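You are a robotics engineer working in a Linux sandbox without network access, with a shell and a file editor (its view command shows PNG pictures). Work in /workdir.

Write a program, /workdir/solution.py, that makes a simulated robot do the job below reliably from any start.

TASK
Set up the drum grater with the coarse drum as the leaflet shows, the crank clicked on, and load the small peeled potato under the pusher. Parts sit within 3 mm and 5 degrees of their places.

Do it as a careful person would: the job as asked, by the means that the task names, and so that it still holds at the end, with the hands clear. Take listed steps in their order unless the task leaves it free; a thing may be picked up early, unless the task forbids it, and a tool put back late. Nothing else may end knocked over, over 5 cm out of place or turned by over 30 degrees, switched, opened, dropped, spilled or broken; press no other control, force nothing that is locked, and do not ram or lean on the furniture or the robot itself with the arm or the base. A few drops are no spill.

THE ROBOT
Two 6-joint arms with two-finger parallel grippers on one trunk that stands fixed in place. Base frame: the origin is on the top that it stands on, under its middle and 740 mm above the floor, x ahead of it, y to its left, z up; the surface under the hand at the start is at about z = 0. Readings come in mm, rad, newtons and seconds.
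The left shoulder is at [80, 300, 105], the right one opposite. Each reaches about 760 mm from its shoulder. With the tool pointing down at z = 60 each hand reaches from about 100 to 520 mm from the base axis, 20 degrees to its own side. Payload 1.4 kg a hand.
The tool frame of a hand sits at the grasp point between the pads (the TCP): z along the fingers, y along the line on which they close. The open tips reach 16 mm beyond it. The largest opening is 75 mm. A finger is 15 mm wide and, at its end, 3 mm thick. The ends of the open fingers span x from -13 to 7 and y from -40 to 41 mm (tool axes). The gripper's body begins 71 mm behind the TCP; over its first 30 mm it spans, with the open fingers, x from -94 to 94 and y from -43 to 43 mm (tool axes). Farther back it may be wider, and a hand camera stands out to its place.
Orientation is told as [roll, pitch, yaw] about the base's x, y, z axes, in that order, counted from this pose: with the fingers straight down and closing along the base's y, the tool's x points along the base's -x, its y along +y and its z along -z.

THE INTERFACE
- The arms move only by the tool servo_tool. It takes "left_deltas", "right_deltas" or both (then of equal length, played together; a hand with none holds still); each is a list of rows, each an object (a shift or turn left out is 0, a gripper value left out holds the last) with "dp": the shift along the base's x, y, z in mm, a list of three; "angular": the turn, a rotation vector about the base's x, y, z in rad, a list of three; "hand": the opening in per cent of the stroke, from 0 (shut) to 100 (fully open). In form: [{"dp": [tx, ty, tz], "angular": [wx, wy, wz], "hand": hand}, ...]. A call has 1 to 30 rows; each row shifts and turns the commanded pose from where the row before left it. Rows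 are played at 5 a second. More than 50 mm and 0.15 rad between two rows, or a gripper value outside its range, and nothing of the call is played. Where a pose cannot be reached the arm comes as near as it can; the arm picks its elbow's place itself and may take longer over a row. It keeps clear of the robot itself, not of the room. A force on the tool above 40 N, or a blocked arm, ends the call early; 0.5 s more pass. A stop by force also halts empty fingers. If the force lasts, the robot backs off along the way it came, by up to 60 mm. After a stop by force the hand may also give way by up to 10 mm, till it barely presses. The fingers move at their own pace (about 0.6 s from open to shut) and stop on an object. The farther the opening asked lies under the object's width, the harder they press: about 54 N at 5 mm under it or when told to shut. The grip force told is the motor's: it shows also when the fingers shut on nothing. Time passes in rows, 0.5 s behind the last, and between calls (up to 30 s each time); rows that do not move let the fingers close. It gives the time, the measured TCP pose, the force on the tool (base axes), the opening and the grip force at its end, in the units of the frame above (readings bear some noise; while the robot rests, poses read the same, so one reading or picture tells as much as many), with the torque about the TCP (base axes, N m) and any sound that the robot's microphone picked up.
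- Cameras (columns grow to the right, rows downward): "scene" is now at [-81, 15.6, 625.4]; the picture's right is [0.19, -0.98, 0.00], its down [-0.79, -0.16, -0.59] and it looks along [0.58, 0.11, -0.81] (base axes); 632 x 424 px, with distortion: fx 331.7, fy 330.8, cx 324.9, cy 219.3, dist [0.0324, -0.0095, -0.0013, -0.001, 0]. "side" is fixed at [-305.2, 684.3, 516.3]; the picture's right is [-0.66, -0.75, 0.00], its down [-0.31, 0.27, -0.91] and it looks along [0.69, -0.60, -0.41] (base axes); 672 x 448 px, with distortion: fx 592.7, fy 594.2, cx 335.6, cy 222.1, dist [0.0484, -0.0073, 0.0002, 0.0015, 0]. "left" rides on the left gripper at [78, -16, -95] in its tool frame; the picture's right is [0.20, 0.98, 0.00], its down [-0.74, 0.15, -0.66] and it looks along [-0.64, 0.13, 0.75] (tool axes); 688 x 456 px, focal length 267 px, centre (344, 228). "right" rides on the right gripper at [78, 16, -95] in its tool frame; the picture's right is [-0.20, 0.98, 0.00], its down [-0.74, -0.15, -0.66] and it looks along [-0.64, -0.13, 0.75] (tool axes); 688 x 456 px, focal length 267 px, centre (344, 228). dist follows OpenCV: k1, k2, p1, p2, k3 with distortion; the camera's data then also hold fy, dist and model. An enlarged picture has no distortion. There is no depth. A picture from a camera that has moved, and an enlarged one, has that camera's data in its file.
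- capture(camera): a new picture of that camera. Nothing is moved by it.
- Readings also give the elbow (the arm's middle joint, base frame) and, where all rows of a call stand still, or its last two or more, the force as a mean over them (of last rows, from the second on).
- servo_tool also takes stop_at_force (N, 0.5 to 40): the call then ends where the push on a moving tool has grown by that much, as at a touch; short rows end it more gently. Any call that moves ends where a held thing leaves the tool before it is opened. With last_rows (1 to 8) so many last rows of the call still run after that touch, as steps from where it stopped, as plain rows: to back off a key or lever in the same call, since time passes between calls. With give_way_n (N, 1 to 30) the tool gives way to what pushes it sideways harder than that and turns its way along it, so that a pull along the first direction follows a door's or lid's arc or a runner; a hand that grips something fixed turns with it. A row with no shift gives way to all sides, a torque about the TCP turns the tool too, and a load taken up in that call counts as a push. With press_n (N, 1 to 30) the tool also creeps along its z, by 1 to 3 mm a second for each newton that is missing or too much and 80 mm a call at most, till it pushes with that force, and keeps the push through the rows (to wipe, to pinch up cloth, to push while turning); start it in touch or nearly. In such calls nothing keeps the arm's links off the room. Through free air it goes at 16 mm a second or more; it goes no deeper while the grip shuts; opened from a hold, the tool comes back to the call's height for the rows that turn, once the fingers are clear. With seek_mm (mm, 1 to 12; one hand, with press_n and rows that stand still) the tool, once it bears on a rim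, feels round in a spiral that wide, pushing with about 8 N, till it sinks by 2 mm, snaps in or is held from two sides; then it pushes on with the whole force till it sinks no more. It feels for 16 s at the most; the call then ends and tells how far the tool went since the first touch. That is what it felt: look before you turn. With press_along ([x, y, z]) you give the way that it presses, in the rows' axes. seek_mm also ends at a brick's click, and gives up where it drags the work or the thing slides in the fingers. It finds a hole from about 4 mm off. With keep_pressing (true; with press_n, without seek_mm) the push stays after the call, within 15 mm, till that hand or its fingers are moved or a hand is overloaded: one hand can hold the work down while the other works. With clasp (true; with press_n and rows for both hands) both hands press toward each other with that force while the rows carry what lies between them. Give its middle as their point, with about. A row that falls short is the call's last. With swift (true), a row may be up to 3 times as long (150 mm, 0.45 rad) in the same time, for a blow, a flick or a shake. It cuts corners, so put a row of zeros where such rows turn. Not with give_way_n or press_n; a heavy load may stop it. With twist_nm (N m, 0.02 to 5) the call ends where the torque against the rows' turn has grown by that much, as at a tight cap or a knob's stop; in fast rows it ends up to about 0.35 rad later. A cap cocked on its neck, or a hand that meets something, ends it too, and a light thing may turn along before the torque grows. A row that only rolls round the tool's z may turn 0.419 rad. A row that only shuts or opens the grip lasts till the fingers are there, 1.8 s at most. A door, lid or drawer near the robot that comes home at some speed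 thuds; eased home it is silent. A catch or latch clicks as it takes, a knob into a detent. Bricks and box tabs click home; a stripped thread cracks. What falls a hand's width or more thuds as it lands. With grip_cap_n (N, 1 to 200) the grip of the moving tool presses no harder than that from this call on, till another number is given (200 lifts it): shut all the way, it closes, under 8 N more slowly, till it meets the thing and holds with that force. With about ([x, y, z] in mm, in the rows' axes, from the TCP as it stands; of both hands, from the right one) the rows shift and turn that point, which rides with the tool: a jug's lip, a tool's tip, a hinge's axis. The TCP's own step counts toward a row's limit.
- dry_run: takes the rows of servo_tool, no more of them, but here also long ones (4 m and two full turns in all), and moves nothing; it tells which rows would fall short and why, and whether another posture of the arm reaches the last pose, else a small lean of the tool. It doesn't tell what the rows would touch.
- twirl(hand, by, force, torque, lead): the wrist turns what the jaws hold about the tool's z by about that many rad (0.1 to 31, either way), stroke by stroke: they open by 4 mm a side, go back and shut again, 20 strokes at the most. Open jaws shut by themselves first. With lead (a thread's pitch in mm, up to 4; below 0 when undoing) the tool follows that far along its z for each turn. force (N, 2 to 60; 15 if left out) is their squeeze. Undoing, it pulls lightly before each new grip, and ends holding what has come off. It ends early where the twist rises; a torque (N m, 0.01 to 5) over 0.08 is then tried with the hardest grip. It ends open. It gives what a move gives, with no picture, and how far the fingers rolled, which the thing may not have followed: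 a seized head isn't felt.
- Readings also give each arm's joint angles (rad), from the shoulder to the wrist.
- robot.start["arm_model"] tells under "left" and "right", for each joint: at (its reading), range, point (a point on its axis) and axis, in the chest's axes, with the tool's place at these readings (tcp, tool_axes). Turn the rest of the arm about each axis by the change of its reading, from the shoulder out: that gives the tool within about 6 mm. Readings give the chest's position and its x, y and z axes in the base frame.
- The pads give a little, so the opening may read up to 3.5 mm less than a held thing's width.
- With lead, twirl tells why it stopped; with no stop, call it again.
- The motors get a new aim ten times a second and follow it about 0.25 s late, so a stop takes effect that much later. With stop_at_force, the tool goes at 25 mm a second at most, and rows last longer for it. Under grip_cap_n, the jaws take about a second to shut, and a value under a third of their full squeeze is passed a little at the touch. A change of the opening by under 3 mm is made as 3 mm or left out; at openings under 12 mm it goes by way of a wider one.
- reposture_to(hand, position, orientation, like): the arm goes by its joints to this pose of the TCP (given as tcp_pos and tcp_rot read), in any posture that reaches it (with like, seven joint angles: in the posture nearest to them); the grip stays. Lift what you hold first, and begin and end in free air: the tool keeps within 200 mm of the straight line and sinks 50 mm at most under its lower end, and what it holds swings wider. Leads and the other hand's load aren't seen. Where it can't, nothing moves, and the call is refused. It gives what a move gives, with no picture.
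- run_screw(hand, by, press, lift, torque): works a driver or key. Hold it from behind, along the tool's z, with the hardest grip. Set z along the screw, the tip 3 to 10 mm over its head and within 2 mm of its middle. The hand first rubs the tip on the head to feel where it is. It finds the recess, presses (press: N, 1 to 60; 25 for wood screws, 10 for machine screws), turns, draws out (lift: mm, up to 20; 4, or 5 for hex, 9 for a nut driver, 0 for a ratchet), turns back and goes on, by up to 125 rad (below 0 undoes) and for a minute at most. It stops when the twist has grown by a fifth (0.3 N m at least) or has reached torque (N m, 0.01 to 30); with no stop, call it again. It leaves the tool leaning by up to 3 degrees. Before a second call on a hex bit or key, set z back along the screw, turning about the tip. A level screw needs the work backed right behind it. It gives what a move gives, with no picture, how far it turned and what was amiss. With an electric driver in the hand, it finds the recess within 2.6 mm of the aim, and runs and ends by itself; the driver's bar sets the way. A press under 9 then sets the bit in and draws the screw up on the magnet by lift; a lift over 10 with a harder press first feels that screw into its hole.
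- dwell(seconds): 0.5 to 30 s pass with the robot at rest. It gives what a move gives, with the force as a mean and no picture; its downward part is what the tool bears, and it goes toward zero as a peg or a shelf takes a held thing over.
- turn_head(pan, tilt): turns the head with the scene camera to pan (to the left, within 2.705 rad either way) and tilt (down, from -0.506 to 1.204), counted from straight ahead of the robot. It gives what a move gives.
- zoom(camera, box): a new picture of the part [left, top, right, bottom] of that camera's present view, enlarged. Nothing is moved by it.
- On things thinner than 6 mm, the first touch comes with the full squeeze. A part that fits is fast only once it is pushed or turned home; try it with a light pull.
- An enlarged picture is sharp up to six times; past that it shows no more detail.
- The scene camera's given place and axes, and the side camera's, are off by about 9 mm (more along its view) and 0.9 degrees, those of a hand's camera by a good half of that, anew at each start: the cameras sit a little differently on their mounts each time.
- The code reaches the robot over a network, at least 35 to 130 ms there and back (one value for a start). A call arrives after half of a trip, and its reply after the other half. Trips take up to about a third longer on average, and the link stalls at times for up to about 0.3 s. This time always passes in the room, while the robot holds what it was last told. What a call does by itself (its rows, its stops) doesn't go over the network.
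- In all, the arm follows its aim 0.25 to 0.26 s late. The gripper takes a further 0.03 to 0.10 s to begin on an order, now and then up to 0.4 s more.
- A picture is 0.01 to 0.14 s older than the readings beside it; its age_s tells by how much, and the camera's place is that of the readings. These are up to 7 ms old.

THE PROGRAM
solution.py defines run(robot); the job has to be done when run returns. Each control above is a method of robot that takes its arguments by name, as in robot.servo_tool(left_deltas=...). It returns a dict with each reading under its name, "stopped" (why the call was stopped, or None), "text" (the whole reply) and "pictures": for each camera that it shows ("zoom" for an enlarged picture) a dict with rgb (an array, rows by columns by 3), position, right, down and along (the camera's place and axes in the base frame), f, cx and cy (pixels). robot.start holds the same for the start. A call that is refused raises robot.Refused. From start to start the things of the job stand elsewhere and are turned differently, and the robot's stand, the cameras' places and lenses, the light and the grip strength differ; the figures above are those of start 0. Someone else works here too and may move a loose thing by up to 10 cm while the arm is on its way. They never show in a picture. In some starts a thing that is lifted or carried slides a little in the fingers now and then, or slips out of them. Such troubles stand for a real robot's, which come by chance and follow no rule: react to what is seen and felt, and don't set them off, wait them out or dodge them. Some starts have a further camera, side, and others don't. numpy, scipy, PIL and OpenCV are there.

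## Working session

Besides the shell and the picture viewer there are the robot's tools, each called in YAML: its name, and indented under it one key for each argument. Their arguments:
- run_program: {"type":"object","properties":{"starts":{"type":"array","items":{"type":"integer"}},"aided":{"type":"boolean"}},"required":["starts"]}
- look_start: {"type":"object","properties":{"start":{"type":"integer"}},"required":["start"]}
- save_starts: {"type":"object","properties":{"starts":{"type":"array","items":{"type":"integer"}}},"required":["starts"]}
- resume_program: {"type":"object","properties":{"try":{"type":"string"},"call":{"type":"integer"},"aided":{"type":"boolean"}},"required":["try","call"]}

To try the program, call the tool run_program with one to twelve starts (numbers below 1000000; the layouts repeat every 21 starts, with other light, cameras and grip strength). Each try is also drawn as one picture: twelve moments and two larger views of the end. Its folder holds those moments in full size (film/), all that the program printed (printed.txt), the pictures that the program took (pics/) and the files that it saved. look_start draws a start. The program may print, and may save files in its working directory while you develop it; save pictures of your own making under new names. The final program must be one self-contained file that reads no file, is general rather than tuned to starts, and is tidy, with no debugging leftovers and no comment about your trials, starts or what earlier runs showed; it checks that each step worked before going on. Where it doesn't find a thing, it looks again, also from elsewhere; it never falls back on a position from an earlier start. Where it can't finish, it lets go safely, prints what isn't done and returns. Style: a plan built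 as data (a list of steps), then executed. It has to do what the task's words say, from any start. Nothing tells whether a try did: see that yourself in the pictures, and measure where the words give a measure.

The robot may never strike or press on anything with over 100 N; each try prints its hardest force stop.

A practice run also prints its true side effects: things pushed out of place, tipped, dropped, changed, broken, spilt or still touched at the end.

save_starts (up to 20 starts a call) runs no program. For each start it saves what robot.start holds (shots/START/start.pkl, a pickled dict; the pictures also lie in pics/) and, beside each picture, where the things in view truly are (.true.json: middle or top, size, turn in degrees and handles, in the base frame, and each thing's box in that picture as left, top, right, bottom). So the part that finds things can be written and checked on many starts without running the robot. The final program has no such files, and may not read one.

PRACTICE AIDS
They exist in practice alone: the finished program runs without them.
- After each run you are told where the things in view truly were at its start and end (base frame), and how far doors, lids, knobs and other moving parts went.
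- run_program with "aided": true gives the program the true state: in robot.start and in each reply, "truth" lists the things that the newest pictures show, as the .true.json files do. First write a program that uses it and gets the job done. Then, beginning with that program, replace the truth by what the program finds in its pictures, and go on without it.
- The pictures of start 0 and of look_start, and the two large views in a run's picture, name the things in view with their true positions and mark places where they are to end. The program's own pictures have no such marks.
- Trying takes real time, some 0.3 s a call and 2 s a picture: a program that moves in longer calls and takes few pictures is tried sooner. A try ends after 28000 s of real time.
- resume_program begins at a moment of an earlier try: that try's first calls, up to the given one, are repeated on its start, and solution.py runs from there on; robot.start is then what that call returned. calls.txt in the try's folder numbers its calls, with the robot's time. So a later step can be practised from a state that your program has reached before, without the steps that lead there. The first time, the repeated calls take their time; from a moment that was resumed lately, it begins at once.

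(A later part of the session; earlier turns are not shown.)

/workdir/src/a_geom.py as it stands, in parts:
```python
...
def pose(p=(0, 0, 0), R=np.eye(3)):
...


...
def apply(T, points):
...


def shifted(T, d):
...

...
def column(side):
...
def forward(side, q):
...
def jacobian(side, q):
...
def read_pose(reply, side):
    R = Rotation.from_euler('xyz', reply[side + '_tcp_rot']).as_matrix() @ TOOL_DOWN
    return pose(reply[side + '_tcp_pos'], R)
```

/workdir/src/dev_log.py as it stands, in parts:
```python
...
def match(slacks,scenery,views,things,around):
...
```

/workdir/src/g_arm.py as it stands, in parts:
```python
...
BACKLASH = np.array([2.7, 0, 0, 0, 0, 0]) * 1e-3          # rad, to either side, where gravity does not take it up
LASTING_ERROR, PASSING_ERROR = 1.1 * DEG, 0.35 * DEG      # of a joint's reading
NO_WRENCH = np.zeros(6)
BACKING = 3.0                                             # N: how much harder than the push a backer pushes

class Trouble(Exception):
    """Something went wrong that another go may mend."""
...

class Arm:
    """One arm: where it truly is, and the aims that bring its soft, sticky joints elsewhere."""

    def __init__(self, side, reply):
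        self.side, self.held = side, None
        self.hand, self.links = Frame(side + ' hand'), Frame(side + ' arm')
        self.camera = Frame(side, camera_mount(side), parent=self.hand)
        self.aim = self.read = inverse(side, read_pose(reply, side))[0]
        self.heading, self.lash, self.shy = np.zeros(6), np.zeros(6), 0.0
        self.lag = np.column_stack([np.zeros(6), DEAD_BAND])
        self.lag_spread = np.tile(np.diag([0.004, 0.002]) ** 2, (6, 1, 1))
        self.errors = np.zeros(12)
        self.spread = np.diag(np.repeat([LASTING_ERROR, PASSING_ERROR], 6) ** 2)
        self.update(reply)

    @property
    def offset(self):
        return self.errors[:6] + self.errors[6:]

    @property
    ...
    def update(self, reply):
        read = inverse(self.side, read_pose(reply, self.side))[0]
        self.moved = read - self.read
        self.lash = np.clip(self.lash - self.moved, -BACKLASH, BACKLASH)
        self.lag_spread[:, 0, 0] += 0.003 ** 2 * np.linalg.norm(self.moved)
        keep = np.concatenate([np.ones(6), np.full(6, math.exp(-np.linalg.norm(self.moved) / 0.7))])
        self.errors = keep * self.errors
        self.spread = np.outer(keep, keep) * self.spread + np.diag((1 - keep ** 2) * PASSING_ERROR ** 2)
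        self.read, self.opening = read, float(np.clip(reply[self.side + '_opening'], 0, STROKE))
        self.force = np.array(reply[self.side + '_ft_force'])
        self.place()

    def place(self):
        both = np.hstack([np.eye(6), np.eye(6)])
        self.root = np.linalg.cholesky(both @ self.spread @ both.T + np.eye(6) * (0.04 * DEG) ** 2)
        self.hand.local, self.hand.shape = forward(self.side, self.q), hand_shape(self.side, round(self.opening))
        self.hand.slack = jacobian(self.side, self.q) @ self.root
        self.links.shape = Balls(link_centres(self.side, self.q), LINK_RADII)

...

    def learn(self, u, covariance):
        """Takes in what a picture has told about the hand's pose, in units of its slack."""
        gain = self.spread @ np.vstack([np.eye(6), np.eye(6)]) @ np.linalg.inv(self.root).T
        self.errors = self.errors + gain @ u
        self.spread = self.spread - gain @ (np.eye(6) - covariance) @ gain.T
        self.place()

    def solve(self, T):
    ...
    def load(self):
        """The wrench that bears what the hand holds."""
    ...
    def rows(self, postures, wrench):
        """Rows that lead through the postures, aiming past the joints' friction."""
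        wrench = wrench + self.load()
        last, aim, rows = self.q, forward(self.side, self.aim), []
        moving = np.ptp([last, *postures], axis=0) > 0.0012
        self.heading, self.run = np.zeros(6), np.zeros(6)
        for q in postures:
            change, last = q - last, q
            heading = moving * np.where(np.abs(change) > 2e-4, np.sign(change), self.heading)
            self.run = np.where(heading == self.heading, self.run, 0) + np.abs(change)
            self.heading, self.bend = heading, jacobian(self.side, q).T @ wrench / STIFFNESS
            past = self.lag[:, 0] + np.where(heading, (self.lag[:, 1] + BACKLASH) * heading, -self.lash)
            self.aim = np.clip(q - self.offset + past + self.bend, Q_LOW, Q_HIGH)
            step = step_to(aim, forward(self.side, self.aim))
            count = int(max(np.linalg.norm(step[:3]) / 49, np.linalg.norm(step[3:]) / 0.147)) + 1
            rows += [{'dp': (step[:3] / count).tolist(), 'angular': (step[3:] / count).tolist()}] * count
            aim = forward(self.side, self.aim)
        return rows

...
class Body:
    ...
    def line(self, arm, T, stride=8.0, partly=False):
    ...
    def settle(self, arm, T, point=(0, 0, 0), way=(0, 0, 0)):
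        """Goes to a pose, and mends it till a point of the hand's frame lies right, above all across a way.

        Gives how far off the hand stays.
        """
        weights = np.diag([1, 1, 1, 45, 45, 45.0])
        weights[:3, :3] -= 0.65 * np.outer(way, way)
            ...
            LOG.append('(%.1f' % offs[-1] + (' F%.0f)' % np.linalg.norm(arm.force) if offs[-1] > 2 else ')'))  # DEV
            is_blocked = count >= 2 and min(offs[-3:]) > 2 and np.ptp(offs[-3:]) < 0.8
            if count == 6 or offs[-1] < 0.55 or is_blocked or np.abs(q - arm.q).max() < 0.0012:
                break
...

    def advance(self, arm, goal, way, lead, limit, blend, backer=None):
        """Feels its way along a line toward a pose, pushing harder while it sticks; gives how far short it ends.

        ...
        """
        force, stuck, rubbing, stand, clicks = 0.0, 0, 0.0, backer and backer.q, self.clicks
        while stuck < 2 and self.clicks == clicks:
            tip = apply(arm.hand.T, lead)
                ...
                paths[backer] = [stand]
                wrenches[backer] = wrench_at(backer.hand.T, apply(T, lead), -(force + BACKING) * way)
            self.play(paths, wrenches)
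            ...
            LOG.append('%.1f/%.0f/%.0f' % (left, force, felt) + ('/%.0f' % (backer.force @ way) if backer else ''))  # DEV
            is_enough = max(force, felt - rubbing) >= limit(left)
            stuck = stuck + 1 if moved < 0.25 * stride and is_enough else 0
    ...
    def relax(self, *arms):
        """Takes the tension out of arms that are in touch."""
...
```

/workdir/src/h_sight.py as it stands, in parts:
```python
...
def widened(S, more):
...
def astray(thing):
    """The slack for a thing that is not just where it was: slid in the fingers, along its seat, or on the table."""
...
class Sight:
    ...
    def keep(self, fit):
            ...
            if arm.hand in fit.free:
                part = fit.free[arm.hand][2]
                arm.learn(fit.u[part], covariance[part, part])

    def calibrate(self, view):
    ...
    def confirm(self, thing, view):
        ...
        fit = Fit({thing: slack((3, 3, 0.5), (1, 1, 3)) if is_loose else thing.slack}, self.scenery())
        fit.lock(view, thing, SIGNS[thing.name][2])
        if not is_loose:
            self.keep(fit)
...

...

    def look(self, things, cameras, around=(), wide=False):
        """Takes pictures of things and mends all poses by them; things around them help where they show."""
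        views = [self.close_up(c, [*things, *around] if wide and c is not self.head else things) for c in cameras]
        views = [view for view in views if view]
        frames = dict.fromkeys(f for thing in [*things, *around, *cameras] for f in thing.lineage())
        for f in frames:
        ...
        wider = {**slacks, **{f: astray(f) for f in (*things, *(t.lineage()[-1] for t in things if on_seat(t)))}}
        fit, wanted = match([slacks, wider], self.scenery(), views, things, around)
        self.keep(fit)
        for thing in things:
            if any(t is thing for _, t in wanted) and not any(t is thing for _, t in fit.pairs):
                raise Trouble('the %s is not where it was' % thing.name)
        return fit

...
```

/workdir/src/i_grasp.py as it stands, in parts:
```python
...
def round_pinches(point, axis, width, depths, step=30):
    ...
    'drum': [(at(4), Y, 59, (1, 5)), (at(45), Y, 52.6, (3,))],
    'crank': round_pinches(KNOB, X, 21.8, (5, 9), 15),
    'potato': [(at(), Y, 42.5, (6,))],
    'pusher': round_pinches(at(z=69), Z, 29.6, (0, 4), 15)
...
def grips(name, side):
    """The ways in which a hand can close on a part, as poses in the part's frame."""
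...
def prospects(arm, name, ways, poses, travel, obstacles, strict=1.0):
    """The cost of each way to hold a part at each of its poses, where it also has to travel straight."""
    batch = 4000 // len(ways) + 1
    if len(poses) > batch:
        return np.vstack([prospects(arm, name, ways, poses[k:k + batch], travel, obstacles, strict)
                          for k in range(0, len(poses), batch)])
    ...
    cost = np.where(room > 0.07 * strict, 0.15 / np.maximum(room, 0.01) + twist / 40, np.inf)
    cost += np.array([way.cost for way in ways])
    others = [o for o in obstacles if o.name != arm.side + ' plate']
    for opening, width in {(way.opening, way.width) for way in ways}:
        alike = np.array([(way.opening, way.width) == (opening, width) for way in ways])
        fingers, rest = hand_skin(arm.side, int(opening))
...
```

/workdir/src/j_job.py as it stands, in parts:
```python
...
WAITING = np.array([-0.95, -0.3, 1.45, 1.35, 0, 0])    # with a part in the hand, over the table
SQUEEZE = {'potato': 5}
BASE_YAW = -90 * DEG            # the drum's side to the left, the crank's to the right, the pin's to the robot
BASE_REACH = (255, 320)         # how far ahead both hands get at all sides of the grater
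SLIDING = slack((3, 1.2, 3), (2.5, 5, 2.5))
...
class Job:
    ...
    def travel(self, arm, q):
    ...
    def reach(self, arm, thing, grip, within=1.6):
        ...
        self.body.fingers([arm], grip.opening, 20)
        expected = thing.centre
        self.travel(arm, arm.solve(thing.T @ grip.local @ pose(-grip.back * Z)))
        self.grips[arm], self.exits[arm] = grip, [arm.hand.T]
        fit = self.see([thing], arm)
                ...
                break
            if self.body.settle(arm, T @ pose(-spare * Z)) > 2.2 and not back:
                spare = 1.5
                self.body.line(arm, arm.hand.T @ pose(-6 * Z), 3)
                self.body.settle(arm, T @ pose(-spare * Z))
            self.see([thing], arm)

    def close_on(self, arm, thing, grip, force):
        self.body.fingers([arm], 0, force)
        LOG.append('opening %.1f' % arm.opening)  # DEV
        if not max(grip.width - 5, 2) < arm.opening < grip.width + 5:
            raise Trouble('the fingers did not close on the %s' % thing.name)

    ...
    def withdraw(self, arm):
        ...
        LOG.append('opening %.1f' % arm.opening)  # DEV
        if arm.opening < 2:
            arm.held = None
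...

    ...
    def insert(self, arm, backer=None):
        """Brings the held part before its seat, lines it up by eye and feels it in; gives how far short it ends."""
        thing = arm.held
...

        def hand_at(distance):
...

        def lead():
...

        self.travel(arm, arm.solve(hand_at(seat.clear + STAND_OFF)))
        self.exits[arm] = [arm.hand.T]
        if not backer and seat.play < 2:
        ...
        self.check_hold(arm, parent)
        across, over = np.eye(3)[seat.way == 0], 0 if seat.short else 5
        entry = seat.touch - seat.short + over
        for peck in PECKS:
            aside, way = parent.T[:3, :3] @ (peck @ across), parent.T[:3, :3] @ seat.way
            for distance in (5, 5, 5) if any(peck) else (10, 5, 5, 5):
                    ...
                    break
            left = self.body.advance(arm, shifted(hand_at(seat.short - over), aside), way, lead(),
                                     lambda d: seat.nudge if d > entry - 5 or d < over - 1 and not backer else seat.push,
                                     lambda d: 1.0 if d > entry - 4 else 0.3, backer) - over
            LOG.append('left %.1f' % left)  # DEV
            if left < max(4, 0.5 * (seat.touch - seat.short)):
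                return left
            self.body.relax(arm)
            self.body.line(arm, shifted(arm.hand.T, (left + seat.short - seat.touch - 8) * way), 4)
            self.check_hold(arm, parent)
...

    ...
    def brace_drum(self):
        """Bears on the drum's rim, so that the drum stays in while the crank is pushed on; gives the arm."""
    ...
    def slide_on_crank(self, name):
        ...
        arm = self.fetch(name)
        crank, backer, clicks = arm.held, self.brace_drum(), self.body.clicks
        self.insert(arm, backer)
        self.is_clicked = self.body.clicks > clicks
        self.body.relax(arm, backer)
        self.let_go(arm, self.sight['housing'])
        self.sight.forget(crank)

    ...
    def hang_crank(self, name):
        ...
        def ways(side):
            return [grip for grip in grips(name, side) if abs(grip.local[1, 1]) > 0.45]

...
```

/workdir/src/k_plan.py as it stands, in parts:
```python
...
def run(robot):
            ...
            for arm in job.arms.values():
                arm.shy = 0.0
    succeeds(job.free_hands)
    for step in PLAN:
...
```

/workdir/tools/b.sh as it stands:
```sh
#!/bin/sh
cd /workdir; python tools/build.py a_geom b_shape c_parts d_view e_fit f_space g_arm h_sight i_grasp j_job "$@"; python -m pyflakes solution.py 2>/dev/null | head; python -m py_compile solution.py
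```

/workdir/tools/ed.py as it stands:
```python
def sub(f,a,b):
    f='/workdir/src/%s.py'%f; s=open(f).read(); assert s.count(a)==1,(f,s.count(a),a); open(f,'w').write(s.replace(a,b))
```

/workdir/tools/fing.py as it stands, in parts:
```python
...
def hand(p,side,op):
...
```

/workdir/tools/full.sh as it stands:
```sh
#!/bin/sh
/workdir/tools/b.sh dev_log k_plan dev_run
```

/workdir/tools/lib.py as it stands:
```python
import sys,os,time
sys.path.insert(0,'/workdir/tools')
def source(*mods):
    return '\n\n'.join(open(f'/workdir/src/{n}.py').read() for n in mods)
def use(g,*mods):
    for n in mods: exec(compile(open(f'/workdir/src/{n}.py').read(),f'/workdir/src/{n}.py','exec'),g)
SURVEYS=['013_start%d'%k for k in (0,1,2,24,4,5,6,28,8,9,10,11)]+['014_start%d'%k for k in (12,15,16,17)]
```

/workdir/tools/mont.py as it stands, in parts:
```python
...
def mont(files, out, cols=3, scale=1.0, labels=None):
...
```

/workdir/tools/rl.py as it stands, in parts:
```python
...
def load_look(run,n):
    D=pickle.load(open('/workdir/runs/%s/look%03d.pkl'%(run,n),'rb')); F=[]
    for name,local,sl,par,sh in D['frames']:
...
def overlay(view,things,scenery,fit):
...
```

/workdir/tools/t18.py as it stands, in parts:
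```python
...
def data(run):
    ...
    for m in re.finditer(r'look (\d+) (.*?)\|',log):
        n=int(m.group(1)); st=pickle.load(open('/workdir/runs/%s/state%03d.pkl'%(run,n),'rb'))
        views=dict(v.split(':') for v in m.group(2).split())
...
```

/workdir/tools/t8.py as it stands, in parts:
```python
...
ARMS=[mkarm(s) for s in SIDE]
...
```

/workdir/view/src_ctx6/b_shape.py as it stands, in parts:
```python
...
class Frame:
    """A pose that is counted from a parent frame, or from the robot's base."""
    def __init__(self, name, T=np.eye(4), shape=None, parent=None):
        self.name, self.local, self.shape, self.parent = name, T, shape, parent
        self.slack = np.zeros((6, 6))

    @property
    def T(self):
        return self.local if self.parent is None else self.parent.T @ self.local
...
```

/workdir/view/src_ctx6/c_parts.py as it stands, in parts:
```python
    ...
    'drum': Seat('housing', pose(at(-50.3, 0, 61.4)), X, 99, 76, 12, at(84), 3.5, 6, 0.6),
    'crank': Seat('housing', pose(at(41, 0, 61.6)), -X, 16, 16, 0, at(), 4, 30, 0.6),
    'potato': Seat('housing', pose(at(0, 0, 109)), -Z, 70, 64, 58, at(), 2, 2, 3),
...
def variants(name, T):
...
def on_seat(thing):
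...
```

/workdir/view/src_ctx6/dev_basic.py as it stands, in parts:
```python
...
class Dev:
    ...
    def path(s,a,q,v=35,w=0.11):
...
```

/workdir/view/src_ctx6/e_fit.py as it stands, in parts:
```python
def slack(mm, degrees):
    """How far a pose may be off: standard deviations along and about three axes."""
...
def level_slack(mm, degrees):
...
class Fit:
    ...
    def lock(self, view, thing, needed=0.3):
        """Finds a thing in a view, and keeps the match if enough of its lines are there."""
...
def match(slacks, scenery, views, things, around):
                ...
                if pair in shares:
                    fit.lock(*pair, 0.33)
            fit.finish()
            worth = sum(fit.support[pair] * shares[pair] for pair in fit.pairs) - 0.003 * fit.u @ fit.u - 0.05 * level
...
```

View /workdir/view/a.png

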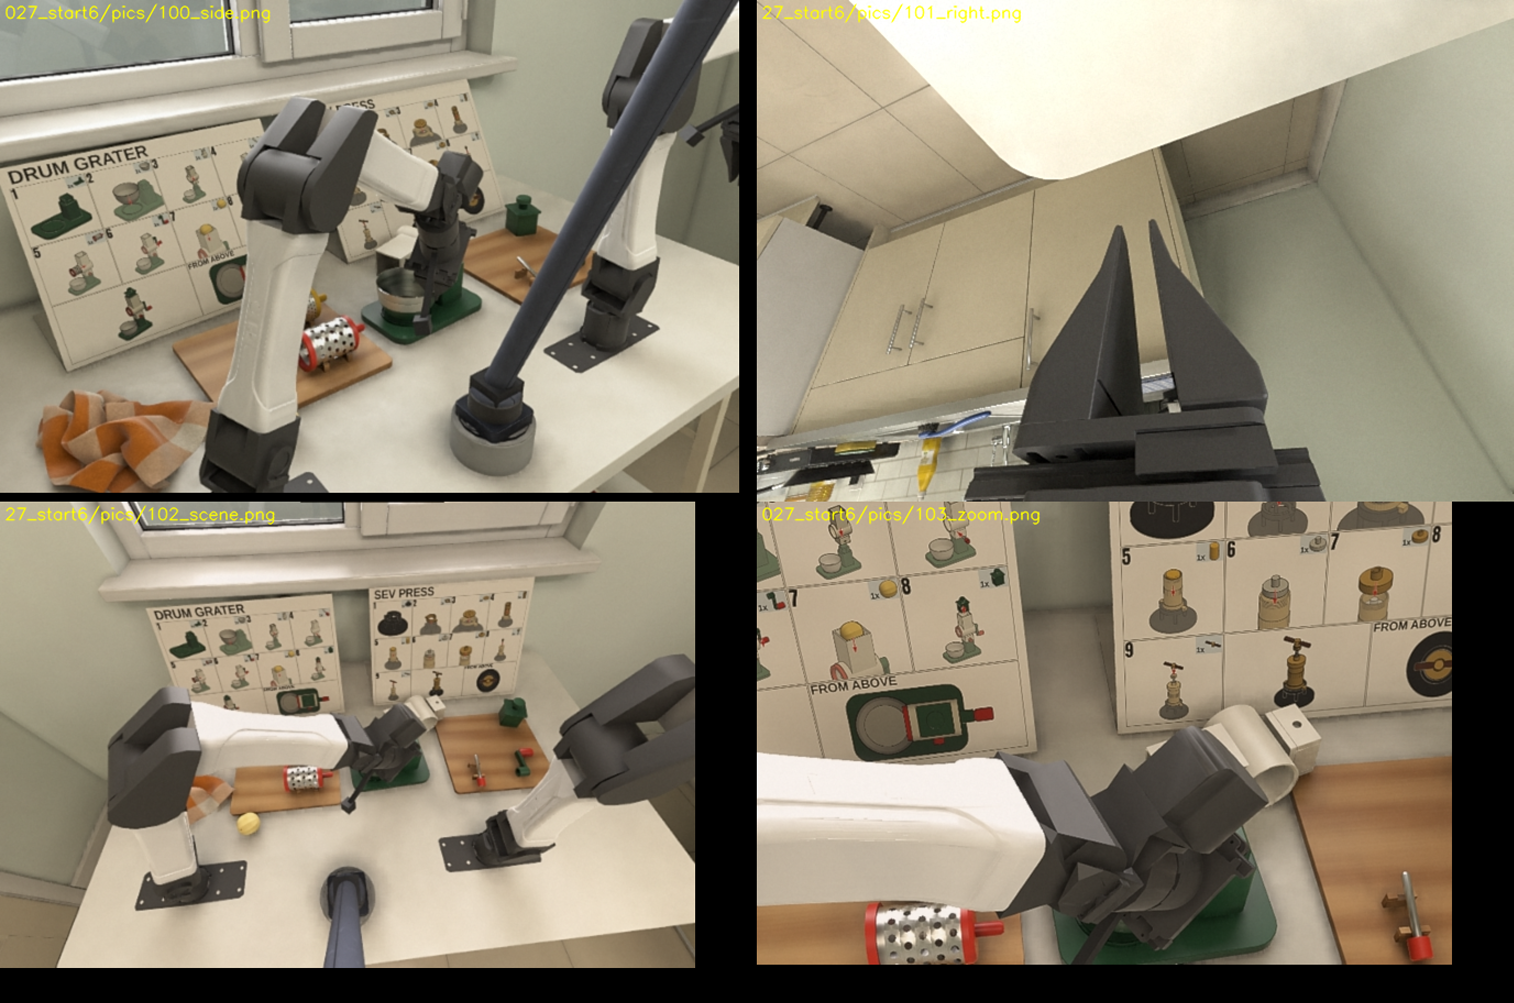

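```bash
cd /workdir; cp -r src view/src_ctx7; cd tools; cat > /tmp/e1.py <<'E'
import sys; sys.path.insert(0,'/workdir/tools')
from ed import sub
sub('g_arm','''LASTING_ERROR, PASSING_ERROR = 1.1 * DEG, 0.35 * DEG      # of a joint's reading
''','''PASSING_ERROR = 0.38 * DEG                                # of a joint's reading: the part that changes with the posture
''')
sub('g_arm','''class Arm:
''','''def error_modes(side, q):
    """How the joints lie off their readings by each of an arm's errors.

    These are the joints' lasting errors, a shift and a lean of the whole arm, and the joints' passing errors.
    """
    J, whole = jacobian(side, q), np.eye(6)
    whole[:3, 3:] = np.cross(np.eye(3), forward(side, q)[:3, 3] - at(300, 0, 100)).T
    weighted = J.T * [1, 1, 1, 1e4, 1e4, 1e4]
    return np.hstack([np.eye(6), np.linalg.solve(weighted @ J + 100 * np.eye(6), weighted @ whole), np.eye(6)])


def first_spread(side, q):
    """The covariance of these errors at the start, where they turn the tool more than they shift it."""
    J, lasting = jacobian(side, q), np.zeros((18, 9))
    lasting[:9, :6] = np.vstack([np.eye(6), -J[:3]]) * [0.3, 0.3, 0.3, 2, 1, 2]
    lasting[:6, 6:] = np.linalg.inv(J)[:, 3:] * 1.1
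    own = np.concatenate([np.array([0.3, 0.6, 0.3, 0.3, 0.3, 0.3]) * DEG, [1.2] * 3, [0.5 * DEG] * 3, [PASSING_ERROR] * 6])
    return lasting @ lasting.T * DEG ** 2 + np.diag(own ** 2)


class Arm:
''')
sub('g_arm','''        self.heading, self.lash, self.shy = np.zeros(6), np.zeros(6), 0.0
''','''        self.heading, self.lash, self.shy, self.tried = np.zeros(6), np.zeros(6), 0.0, []
''')
sub('g_arm','''        self.errors = np.zeros(12)
        self.spread = np.diag(np.repeat([LASTING_ERROR, PASSING_ERROR], 6) ** 2)
        self.update(reply)

    @property
    def offset(self):
        return self.errors[:6] + self.errors[6:]
''','''        self.errors, self.spread = np.zeros(18), first_spread(side, self.read)
        self.update(reply)

    @property
    def offset(self):
        return self.modes @ self.errors
''')
sub('g_arm','''np.concatenate([np.ones(6), np.full(6, math.exp''','''np.concatenate([np.ones(12), np.full(6, math.exp''')
sub('g_arm','''        self.force = np.array(reply[self.side + '_ft_force'])
''','''        self.force, self.modes = np.array(reply[self.side + '_ft_force']), error_modes(self.side, read)
''')
sub('g_arm','''        both = np.hstack([np.eye(6), np.eye(6)])
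        self.root = np.linalg.cholesky(both @ self.spread @ both.T + np.eye(6) * (0.04 * DEG) ** 2)
''','''        self.root = np.linalg.cholesky(self.modes @ self.spread @ self.modes.T + np.eye(6) * (0.04 * DEG) ** 2)
''')
sub('g_arm','''    def learn(self, u, covariance):
        """Takes in what a picture has told about the hand's pose, in units of its slack."""
        gain = self.spread @ np.vstack([np.eye(6), np.eye(6)]) @ np.linalg.inv(self.root).T
''','''    def learn(self, S, u, covariance):
        """Takes in what a picture has told about the hand's pose, in units of a slack S no less than its own."""
        root = np.linalg.solve(jacobian(self.side, self.q), S)
        self.spread[12:, 12:] += root @ root.T - self.root @ self.root.T
        gain = self.spread @ self.modes.T @ np.linalg.inv(root).T
''')
sub('g_arm','''            self.aim = np.clip(q - self.offset + past + self.bend, Q_LOW, Q_HIGH)
''','''            offset = error_modes(self.side, q - self.offset - self.lash) @ self.errors
            self.aim = np.clip(q - offset + past + self.bend, Q_LOW, Q_HIGH)
''')
sub('g_arm','''            is_blocked = count >= 2 and min(offs[-3:]) > 2 and np.ptp(offs[-3:]) < 0.8
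''','''            is_blocked = min(offs[-3:]) > 2 and (count >= 2 and np.ptp(offs[-3:]) < 0.8 or np.linalg.norm(arm.force) > 6)
''')
sub('h_sight','''                part = fit.free[arm.hand][2]
                arm.learn(fit.u[part], covariance[part, part])
''','''                _, S, part = fit.free[arm.hand]
                arm.learn(S, fit.u[part], covariance[part, part])
''')
sub('h_sight','''        fit, wanted = match([slacks, wider]''','''        wider.update({arm.hand: widened(arm.hand.slack, slack(5, 1)) for arm in self.arms if arm.hand in frames})
        fit, wanted = match([slacks, wider]''')
sub('e_fit','''                    fit.lock(*pair, 0.33)
''','''                    fit.lock(*pair, 0.33 if pair in wanted else 0.45)
''')
E
python /tmp/e1.py; cat > rl3.py <<'E'
# replay looks with widened hands
from rl import *
use(globals(),'h_sight')
run=sys.argv[1]; ims=[]; lab=[]
for n in map(int,sys.argv[2].split(',')):
    a=free,scenery,views,things,around=load_look(run,n); t0=time.time()
    for f in free[1]:
        if f.name.endswith('hand'): free[1][f]=widened(free[0][f],slack(5,1))
    before={f:f.T for f in free[0]}
    fit=match(*a)[0]
    print(n,*[v.camera.name[0]+':'+','.join('%s%d'%(t.name[:3],100*s) for (w,t),s in fit.support.items() if w is v) for v in views],'| u2 %.0f'%(fit.u@fit.u),
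       *['%s %s'%(f.name[:7],np.round(f.T[:3,3]-before[f][:3,3]).astype(int)) for f in before if f in things or 'hand' in f.name],'%.1fs'%(time.time()-t0))
    if os.environ.get('V'):
        for v in views: ims.append(overlay(v,things+around,scenery,fit)); lab.append('%d %s'%(n,v.camera.name))
if ims: mont(ims,'/workdir/view/a.png',2 if len(ims)<5 else 3,1 if len(ims)<5 else 0.75,lab)
E
export OMP_NUM_THREADS=1; python rl3.py 026_start6 8,12,51; python rl3.py 026_start2 69,75; python rl3.py 026_start1 44,48;  python rl3.py 026_start8 23,54,57,79,83
```

```text
8 s:boa72,bas58 l:boa79,bas44,bow59 | u2 16 bowl [ -5  -8 -12] left ha [ -4 -11 -13] base [ 2 -1  0] 1.5s
12 s:boa73,bas58 l:boa84,bas45,bow60 | u2 1 bowl [0 0 0] left ha [0 0 0] base [0 0 0] 0.5s
51 s:boa74,bas57 l:boa82,bas53,bow66 | u2 5 bowl [ 2 -8 -7] left ha [ 2 -8 -7] base [1 0 0] 1.3s
69 s:boa88,cra71 r:cra39 | u2 18 crank [ 3 -4 -8] right h [  6 -15   6] 1.1s
75 s:boa65,cra66 r:cra47 | u2 8 crank [ 2 -2 -4] right h [  2 -12  -5] 1.3s
44 s:bas59,hou69,bow64,pin72 r:bas8,bow15,pin79 | u2 23 pin [-1  1  1] right h [ 17 -11  -3] 1.8s
48 s:boa62,hou70,bow74,pin72 r:boa79,bas65,hou68,bow85,pin76 | u2 44 pin [ 2 -1 -1] housing [ 3 -1 -1] right h [ 20 -12  -7] 1.3s
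23 s:boa88,boa79,bas70,hou84,bow73 r:boa50,boa66,bas70,hou73,bow25 l:boa66,bas63,hou58 | u2 13 housing [-3  3 -5] left ha [-3  2 -4] base [ 0 -1  0] right h [ 7 10 -4] 2.1s
54 s:bas60,hou62,bow66,pin69 r:bas24,hou33,bow8,pin72 | u2 34 pin [-1  0  1] right h [ 19 -17  -9] 1.4s
57 s:boa71,hou24,bow83,pin80 r:boa5,bas62,hou84,bow84,pin66 | u2 50 pin [-2  0 -5] housing [ 1 -2 -1] right h [ 22 -22 -14] 2.0s
79 s:boa92,cra77 r:cra71 | u2 14 crank [  4  -7 -10] right h [10  9 -5] 1.2s
83 s:boa93,cra74 r:cra57 | u2 10 crank [14  2 -5] right h [13  2 -4] 1.3s
```

```bash
cd /workdir/tools; export OMP_NUM_THREADS=1; cat > /tmp/e2.py <<'E'
import sys; sys.path.insert(0,'/workdir/tools')
from ed import sub
sub('h_sight','slack((11, 11, 6), (5, 5, 13))','slack((11, 11, 2), (4, 4, 13))')
sub('h_sight','''else slack(4, 3)
            self.things''','''else LYING
            self.things''')
sub('h_sight','''            thing.slack = slack(4, 3)
''','''            thing.slack = LYING
''')
sub('h_sight','''LOOK_ALIKE = ''','''LYING = slack((3.5, 3.5, 1.8), 3)    # of a part that the head alone has seen
LOOK_ALIKE = ''')
E
python /tmp/e2.py; cat > rl4.py <<'E'
# sequential replay of a run's looks through the present arm filter
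from rl import *
use(globals(),'f_space','g_arm','h_sight')
run=sys.argv[1]; top=int(sys.argv[2])
def reply(st):
    r={}
    for side,q in st.items():
        T=forward(side,q); r[side+'_tcp_pos']=T[:3,3]; r[side+'_tcp_rot']=Rotation.from_matrix(T[:3,:3]@TOOL_DOWN).as_euler('xyz'); r[side+'_opening']=40; r[side+'_ft_force']=[0,0,0]
    return r
Q0=np.array([0.009,0.44,1.332,1.382,0,0.016]); arms={s:Arm(s,reply({s:Q0})) for s in SIDE}; errs=[]
for n in range(1,top):
    try: st=pickle.load(open('/workdir/runs/%s/state%03d.pkl'%(run,n),'rb'))
    except Exception: break
    r=reply({s:a[0]-a[3] for s,a in st['arms'].items()}); far={}
    for s,a in arms.items(): a.update(r); far[s]=np.linalg.norm(a.moved)>0.5; a.lash=np.zeros(6); a.place()
    if not os.path.exists('/workdir/runs/%s/look%03d.pkl'%(run,n)): continue
    a=free,scenery,views,things,around=load_look(run,n)
    hands={f.name.split()[0]:f for f in free[0] if f.name.endswith('hand')}
    for s,f in hands.items(): f.local=arms[s].hand.local; free[0][f]=arms[s].hand.slack; free[1][f]=widened(free[0][f],slack(5,1))
    for t in things:
        if not t.parent and t.name not in FLAT and np.abs(free[0][t][:3]).max()>3.5: t.slack=free[0][t]=LYING; free[1][t]=astray(t)
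    before={f:f.T for f in free[0]}
    fit,wanted=match(*a); cov=np.linalg.inv(fit.information)
    low=min([fit.support.get(p,0) for p in wanted],default=1); out=[]
    for s,f in hands.items():
        _,S,part=fit.free[f]; d=f.T[:3,3]-before[f][:3,3]
        if far[s]: errs.append(np.linalg.norm(d))
        out.append('%s%s %s sd%.0f'%(s[0],'*'*(S.shape==(6,6) and not np.allclose(S,arms[s].hand.slack)),np.round(d).astype(int),np.linalg.norm(arms[s].hand.slack[:3],2))); arms[s].learn(S,fit.u[part],cov[part,part])
    if low<0.45 or any(far[s] and np.linalg.norm(f.T[:3,3]-before[f][:3,3])>7 for s,f in hands.items()):
        print(n,*[v.camera.name[0]+':'+','.join('%s%d'%(t.name[:3],100*s) for (w,t),s in fit.support.items() if w is v) for v in views],'| u2 %.0f'%(fit.u@fit.u),*out,flush=True)
print(run,'first-look corrections',np.round(errs).astype(int))
E
(python rl4.py 026_start8 86 > /tmp/o8; python rl4.py 026_start6 30 >>/tmp/o8) & python rl4.py 026_start2 112 > /tmp/o2; python rl4.py 026_start1 66 >> /tmp/o2; wait; cat /tmp/o8 /tmp/o2 | cut -c1-200
```

```text
12 s:boa65,boa62,bas79,hou77,bow93 r:boa70,bas66,hou81,bow39 | u2 8 r [  0  -1 -11] sd7
33 s:boa61,pin66 r:pin78 | u2 5 r [ 3  0 -8] sd5
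42 s:hou76 r:boa55,boa72,bas67,hou78,bow80,pin81 l:hou59,pin44 | u2 12 l [0 1 0] sd1 r [0 0 0] sd0
46 s:hou74 r:boa51,boa69,bas67,hou77,bow82,pin81 l:hou43,pin61 | u2 8 l [-1  0 -1] sd1 r [0 0 0] sd0
026_start8 first-look corrections [ 2  6 11  5  3  4  6  3  9  3  0  3  2  6  1  2  1  3  1  2  2]
026_start6 first-look corrections [3 6]
2 s:boa96,boa81,bas70 r:boa78,bas68 | u2 5 r [-8 10 -2] sd9
75 s:boa65,cra53 r:cra47 | u2 5 r* [ 6  0 -6] sd3
90 s:boa11,hou91,bow55,cra60,pin67 r:hou56,cra44,pin59 | u2 8 r [0 0 0] sd3
98 s:boa82,pot44 l:boa86,pot50 | u2 5 l* [ 0 -1 -2] sd2
109 s:boa34,boa76,hou89,bow84,pus66,cra68,pin77 l:boa83,hou75,dru71,pus28 r:pus58 | u2 135 r [ 3  2 -2] sd4 l [ 1 -2  0] sd3
026_start2 first-look corrections [12  2  2  3  2  2  4  3  2  6  1  4  2  3  1  3  2  2  1  6  8  1  4  1
  2  2  2  1  5  3]
33 s:pin73 r:pin71 | u2 5 r [-1  1 -9] sd7
026_start1 first-look corrections [3 2 2 1 0 0 6 3 9 4 2 3 6 4 2 1 2 1]
```

```bash
cd /workdir/tools; grep -h -B14 "opening" ../runs/026_start[128]/log.txt | grep -o "grip(.*\|opening [0-9.]*" | paste - - | sort | uniq | head -30; cat > /tmp/e3.py <<'E'
import sys; sys.path.insert(0,'/workdir/tools')
from ed import sub
# confirm against the earlier support
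sub('b_shape','''        self.slack = np.zeros((6, 6))

    @property
    def T''','''        self.slack, self.support = np.zeros((6, 6)), 0.0

    @property
    def T''')
sub('h_sight','''            thing.slack = level_slack(12, 2) if name in FLAT else LYING
''','''            thing.slack, thing.support = level_slack(12, 2) if name in FLAT else LYING, best[0]
''')
sub('h_sight','''        fit.lock(view, thing, SIGNS[thing.name][2])
        if not is_loose:''','''        fit.lock(view, thing, max(SIGNS[thing.name][2], 0 if on_seat(thing) else 0.78 * thing.support))
        if not is_loose:''')
# a hand's own view has to match
sub('h_sight','''    def look(self, things, cameras, around=(), wide=False):
        """Takes pictures of things and mends all poses by them; things around them help where they show."""''',
'''    def look(self, things, cameras, around=(), wide=False):
        """Takes pictures of things and mends all poses by them; things around them help where they show.

        A thing has to be found by one camera at least, and a loose one by the last, unless it is hidden from it.
        """''')
sub('h_sight','''        for thing in things:
            if any(t is thing for _, t in wanted) and not any(t is thing for _, t in fit.pairs):
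''','''        for view, thing in wanted:
            is_needed = view.camera is cameras[-1] and thing.parent is None and len(things) == 1
            if not any(t is thing and (v is view or not is_needed) for v, t in fit.pairs):
''')
# retries go other ways
sub('i_grasp','''    cost += np.array([way.cost for way in ways])
''','''    cost += np.array([way.cost for way in ways])
    for T in arm.tried:
        cost += 5 * (np.linalg.norm((H - T) * [60, 60, 60, 1], axis=(-2, -1)) < 45)
''')
sub('i_grasp','''    """The cost of each way to hold a part at each of its poses, where it also has to travel straight."""''',
'''    """The cost of each way to hold a part at each of its poses, where it also has to travel straight.

    Poses of the hand at which something has just gone wrong cost more.
    """''')
sub('j_job','''        expected = thing.centre
''','''        expected = thing.centre
        arm.tried.append(thing.T @ grip.local)
''')
sub('j_job','''            if self.body.settle(arm, T @ pose(-spare * Z)) > 2.2 and not back:
                spare = 1.5
                self.body.line(arm, arm.hand.T @ pose(-6 * Z), 3)
                self.body.settle(arm, T @ pose(-spare * Z))
            self.see([thing], arm)
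''','''            if self.body.settle(arm, T @ pose(-spare * Z)) > 2.2 and not back:
                spare = 1.5
                self.body.line(arm, arm.hand.T @ pose(-6 * Z), 3)
                if self.body.settle(arm, T @ pose(-spare * Z)) > 5:
                    raise Trouble('the %s hand is held off the %s' % (arm.side, thing.name))
            self.see([thing], arm)
        arm.tried.pop()
''')
sub('j_job','''        if not max(grip.width - 5, 2) < arm.opening < grip.width + 5:
''','''        if not max(grip.width - 5, EMPTY) < arm.opening < grip.width + 5:
            arm.tried.append(arm.hand.T)
''')
sub('j_job','if arm.opening < 2:','if arm.opening < EMPTY:')
sub('j_job','''SQUEEZE = {'potato': 5}
''','''SQUEEZE = {'potato': 5}
EMPTY = 1.2                     # shut fingers that hold nothing read less than this
''')
sub('k_plan','''                arm.shy = 0.0
''','''                arm.shy, arm.tried = 0.0, []
''')
# insertion
sub('j_job','''        """Brings the held part before its seat, lines it up by eye and feels it in; gives how far short it ends."""''',
'''        """Brings the held part before its seat, lines it up by eye and feels it in; against a backer, till it clicks."""''')
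sub('j_job','''        self.travel(arm, arm.solve(hand_at(seat.clear + STAND_OFF)))
''','''        def limit(distance):
            return seat.push if (distance < over + 7 if backer else over - 1 < distance < entry - 5) else seat.nudge

        arm.tried.append(hand_at(seat.short))
        self.travel(arm, arm.solve(hand_at(seat.clear + STAND_OFF)))
''')
sub('j_job','''        across, over = np.eye(3)[seat.way == 0], 0 if seat.short else 5
        entry = seat.touch - seat.short + over
        for peck in PECKS:
''','''        across, over = np.eye(3)[seat.way == 0], 18 if backer else 0 if seat.short else 5
        entry, clicks = seat.touch - seat.short + over, self.body.clicks
        for peck in PECKS[:None if seat.play < 1 else 2]:
''')
sub('j_job','''            left = self.body.advance(arm, shifted(hand_at(seat.short - over), aside), way, lead(),
                                     lambda d: seat.nudge if d > entry - 5 or d < over - 1 and not backer else seat.push,
                                     lambda d: 1.0 if d > entry - 4 else 0.3, backer) - over
            LOG.append('left %.1f' % left)  # DEV
            if left < max(4, 0.5 * (seat.touch - seat.short)):
                return left
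            self.body.relax(arm)
''','''            left = self.body.advance(arm, shifted(hand_at(seat.short - over), aside), way, lead(), limit,
                                     lambda d: 1.0 if d > entry - 4 else 0.3, backer) - over
            LOG.append('left %.1f' % left)  # DEV
            self.body.relax(*filter(None, (arm, backer)))
            if self.body.clicks > clicks if backer else left < max(4, 0.3 * (seat.touch - seat.short)):
                return
''')
sub('j_job','''        crank, backer, clicks = arm.held, self.brace_drum(), self.body.clicks
        self.insert(arm, backer)
        self.is_clicked = self.body.clicks > clicks
        self.body.relax(arm, backer)
''','''        crank = arm.held
        self.insert(arm, self.brace_drum())
        self.is_clicked = True
''')
sub('j_job','''if abs(grip.local[1, 1]) > 0.45]''','''if grip.point is KNOB and abs(grip.local[1, 1]) > 0.45]''')
sub('c_parts','16, 16, 0, at(), 4, 30, 0.6)','16, 16, 0, at(), 4, 28, 0.6)')
sub('g_arm','''        force, stuck, rubbing, stand, clicks = 0.0, 0, 0.0, backer and backer.q, self.clicks
''','''        force, stuck, rubbing, backing, stand, clicks = 0.0, 0, 0.0, BACKING, backer and backer.q, self.clicks
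''')
sub('g_arm','-(force + BACKING) * way)','-(force + backing) * way)')
sub('g_arm','''            is_enough = max(force''','''            if backer and force:
                backing = np.clip(backing + 0.5 * (felt + 2 - backer.force @ way), BACKING, 3 * BACKING)
            is_enough = max(force''')
sub('g_arm','# N: how much harder than the push a backer pushes','# N: how much harder than the push a backer pushes at least')
sub('i_grasp','''    'crank': round_pinches(KNOB, X, 21.8, (5, 9), 15),
''','''    'crank': round_pinches(KNOB, X, 21.8, (5, 9), 15) + [(at(20.7, 0, -26), X, 5.3, (7,))],
''')
E
python /tmp/e3.py; ./full.sh; cat t8.py
```

```text
grip([  0.   0. 140.] w54 back70)	opening 53.6
grip([ 44.   0. -52.] w21 back48)	opening 0.0
grip([ 44.   0. -52.] w21 back48)	opening 20.1
grip([4. 0. 0.] w59 back51)	opening 58.5
grip([48.  0. 36.] w2 back52)	opening 4.2
grip([6. 0. 0.] w18 back48)	opening 16.5
grip([60.  0.  0.] w7 back48)	opening 6.0
opening 16.5	grip([4. 0. 0.] w59 back48)
opening 16.6	grip([4. 0. 0.] w59 back48)
opening 20.4	
opening 20.5	opening 50.0
opening 21.2	grip([0. 0. 0.] w42 back49)
opening 28.9	grip([48.  0. 36.] w2 back57)
opening 3.5	grip([  0.   0. 140.] w54 back67)
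opening 4.4	grip([22.  0. 62.] w63 back69)
opening 44.4	grip([ 0.  0. 69.] w29 back48)
opening 48.0	grip([48.  0. 36.] w2 back57)
opening 53.8	grip([60.  0.  0.] w7 back48)
opening 58.2	grip([ 44.   0. -52.] w21 back48)
opening 58.5	grip([ 44.   0. -52.] w21 back48)
opening 6.0	grip([6. 0. 0.] w18 back48)
opening 6.1	grip([9. 0. 0.] w18 back48)
opening 61.7	grip([-22.   0.  62.] w63 back56)
opening 61.7	grip([60.  0.  0.] w7 back48)
from lib import *
import pickle
use(globals(),'a_geom','b_shape','c_parts','d_view','e_fit','f_space','g_arm','h_sight','i_grasp')
def world(n):
    th=[Frame(k,T,SHAPES[k]) for k,T in pickle.load(open('/workdir/view/things_%s.pkl'%n,'rb'))]
    fixed=[TRUNK]+[Frame(s+' plate',pose(column(s)*[1,1,0]),SHAPES['plate']) for s in SIDE]
    return th,fixed
def describe(side,H):
    q,room=inverse(side,H)
    return 'p%s z%s x%s room %.2f'%(np.round(H[:3,3]),np.round(H[:3,2],1),np.round(H[:3,0],1),room)
def mkarm(s):
    T=forward(s,np.array([-1.65,-0.1,1.55,1.3,0,0])*(-SIDE[s],1,1,1,1,1))
    return Arm(s,{s+'_tcp_pos':T[:3,3],s+'_tcp_rot':Rotation.from_matrix(T[:3,:3]@TOOL_DOWN).as_euler('xyz'),s+'_opening':40,s+'_ft_force':(0,0,0)})
ARMS=[mkarm(s) for s in SIDE]
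def cradles(th):
    return [Frame('cradle',pose(t.T[:3,3]*(1,1,0),rot(yaw_of(t.T)*Z)),CRADLES[t.name]) for t in th if t.name in CRADLES]
if __name__=='__main__':
  for n,bx in itertools.product(sys.argv[1].split(','),map(float,sys.argv[2:])):
    th,fixed=world(n); get=lambda k:[t for t in th if t.name==k][0]
    fixed+=cradles(th)
    y=np.mean([t.T[1,3] for t in th if t.name=='board'])
    get('base').local=pose((bx,y,0),rot(-Z*math.pi/2)); short=[]
    for name,seat in SEATS.items():
        if not any(t.name==name for t in th): continue
        thing=get(name); P=get(seat.on).T; t0=time.time(); line=''
        if name not in os.environ.get('P',name): thing.local=P@seat.local; continue
        spot=at(*thing.centre[:2],np.round(apply(thing.T,thing.shape.corners)[:,2].min(),-1))
        for leg in range(3):
            obs={s:[t for t in th if t is not thing]+fixed for s in ARMS}
            for strict in (1,0.6,0.2):
                it=Itinerary(thing,P,obs,lambda:[spot,at(120,150),at(120,-150)],strict)
                cost,arm,g,start=it.first_grip()
                if np.isfinite(cost): break
            else: short.append(name+' NONE'); break
            short.append(('%s '%name[:3] if leg==0 else '>')+arm.side[0]+'%.1f'%LOG[-1][1]+('!' if strict<1 else ''))
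            line+=' %s %s w%d %s cost %s'%(arm.side,np.round(g.point),g.width,describe(arm.side,start@g.local),np.round(LOG[-1],1))
            c,kind,*d=it.next_leg(arm,g)
            if kind=='pass':
                H=forward(arm.side,d[0]); T=H@inv(g.local)
                line+='\n        offer '+describe(arm.side,H); arm=it.other[arm]; g=d[1]
                line+='\n        take %s '%np.round(g.point)+describe(arm.side,T@g.local); short.append('pass%.1f'%c)
                c,kind,*d=it.next_leg(arm,g)
            if kind=='seat':
                ends,extra,back=goals(name,P); cc=prospects(arm,name,[g],ends,back,obs[arm])[:,0]+extra
                line+='\n        -> '+describe(arm.side,ends[cc.argmin()]@g.local)+' extra %.1f'%extra[cc.argmin()]; short[-1]+='/%.1f'%c; break
            thing.local=d[0]; line+='\n        rest at %s'%np.round(thing.centre)
        thing.local=P@seat.local
        if os.environ.get('V'): print('  ',name,line,'%.1fs'%(time.time()-t0))
    print(n,bx,round(y),' '.join(short),flush=True)
  import resource; print('peak MB',resource.getrusage(0).ru_maxrss//1024,'cpu',round(time.process_time()))
```

```bash
cd /workdir/tools; export OMP_NUM_THREADS=1; python - <<'E'
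from ed import sub
sub('h_sight','''cameras[-1] and thing.parent is None and len(things) == 1''','''cameras[-1] and len(things) == 1''')
sub('h_sight','''and a loose one by the last, unless it is hidden from it.''','''and a single one by the last, unless it is hidden from that.''')
E
cat > t22.py <<'E'
from t8 import *
def state(run,n):
    st=pickle.load(open('/workdir/runs/%s/state%03d.pkl'%(run,n),'rb'))
    th=[Frame(k,T,SHAPES[k]) for k,T,p in st['things']]
    return th,[TRUNK]+[Frame(s+' plate',pose(column(s)*[1,1,0]),SHAPES['plate']) for s in SIDE]+[Frame('cradle',T,CRADLES[k]) for k,T in st['cradles'].items()]
if __name__=='__main__':
  name=sys.argv[1]
  for arg in sys.argv[2:]:
    run,n=arg.split(':'); th,fixed=state(run,int(n)); get=lambda k:[t for t in th if t.name==k][0]; thing=get(name)
    obs={s:[t for t in th if t is not thing]+fixed for s in ARMS}
    print(arg,np.round(thing.centre),'x',np.round(thing.T[:3,0],2),'z',np.round(thing.T[:3,2],2),'low %.1f'%apply(thing.T,thing.shape.corners)[:,2].min(),'base',np.round(get('base').T[:3,3]))
    for arm in ARMS:
        ways=grips(name,arm.side); out=[]
        for strict in (1,0.6,0.2):
            c=prospects(arm,name,ways,variants(name,thing.T),LIFT*Z,obs[arm],strict); out.append('%d/%.1f'%(np.isfinite(c).sum(),c.min()))
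        free=prospects(arm,name,ways,variants(name,thing.T),LIFT*Z,[TRUNK],0.2)
        each={o.name:int(np.isfinite(prospects(arm,name,ways,variants(name,thing.T),LIFT*Z,[o],0.2)).sum()) for o in obs[arm]}
        print('  ',arm.side,len(ways),out,'free',np.isfinite(free).sum(),{k:v for k,v in each.items() if v<np.isfinite(free).sum()})
E
grep -h "survey" ../runs/026_start1/log.txt | tail -4 | cut -c1-40,150-; grep -h "survey" ../runs/026_start8/log.txt | tail -2 | cut -c1-40,150-;  grep -h "survey" ../runs/026_start6/log.txt | tail -2 | cut -c1-40,150-
```

```text
  [704 866s 1159r] survey 81 missing [] 0 2.9> cra[168,-209,12]
  [714 866s 1259r] survey 82 missing [] 9 2.9> cra[168,-209,12]
  [724 866s 1340r] survey 83 missing [] 9 2.9> cra[168,-209,12]
  [734 866s 1423r] survey 84 missing [] 9 2.9> cra[168,-209,12]
  [870 1062s 1723r] survey 94 missing []0.8 2.8> cra[221,-256,22]
  [880 1062s 1811r] survey 95 missing []0.8 2.7> cra[221,-256,22]
  [1636 1727s 2758r] survey 215 missing w<0.0 1.6> cra[244,-210,22]
  [1646 1727s 2850r] survey 216 missing w<0.0 1.6> cra[244,-210,22]
```

```bash
cd /workdir/tools; export OMP_NUM_THREADS=1; python t22.py crank 026_start1:84 026_start8:95 026_start6:216; python - <<'E'
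import cv2,numpy as np
ims=[cv2.imread('../runs/026_start%s_survey.jpg'%n)[430:900,900:1420] for n in ('1/v084','8/v095','6/v216')]
cv2.imwrite('../view/a.png',np.hstack(ims))
E
```

```text
026_start1:84 [ 168. -209.   12.] x [ 0.48  0.87 -0.04] z [ 0.87 -0.48  0.  ] low 0.0 base [ 247. -126.    0.]
   left 1071 ['0/inf', '0/inf', '0/inf'] free 4 {'base': 2, 'housing': 0, 'bowl': 2, 'drum': 1, 'pin': 1}
   right 1071 ['0/inf', '0/inf', '0/inf'] free 10 {'base': 6, 'housing': 2, 'bowl': 1, 'drum': 2, 'pin': 6}
026_start8:95 [ 221. -256.   22.] x [-0.68 -0.4  -0.61] z [ 0.57 -0.81 -0.11] low 0.0 base [ 252. -139.    0.]
   left 1071 ['0/inf', '0/inf', '0/inf'] free 4 {'base': 3, 'housing': 0, 'drum': 0}
   right 1071 ['0/inf', '0/inf', '0/inf'] free 0 {}
026_start6:216 [ 244. -210.   22.] x [-0.32  0.87 -0.38] z [0.94 0.34 0.  ] low 2.3 base [ 281. -124.    0.]
   left 1071 ['0/inf', '0/inf', '1/8.4'] free 7 {'base': 1, 'housing': 3, 'drum': 5, 'pin': 3}
   right 1071 ['1/5.3', '1/5.3', '3/5.3'] free 37 {'base': 4, 'housing': 19, 'drum': 24, 'pin': 25, 'bowl': 29}
```

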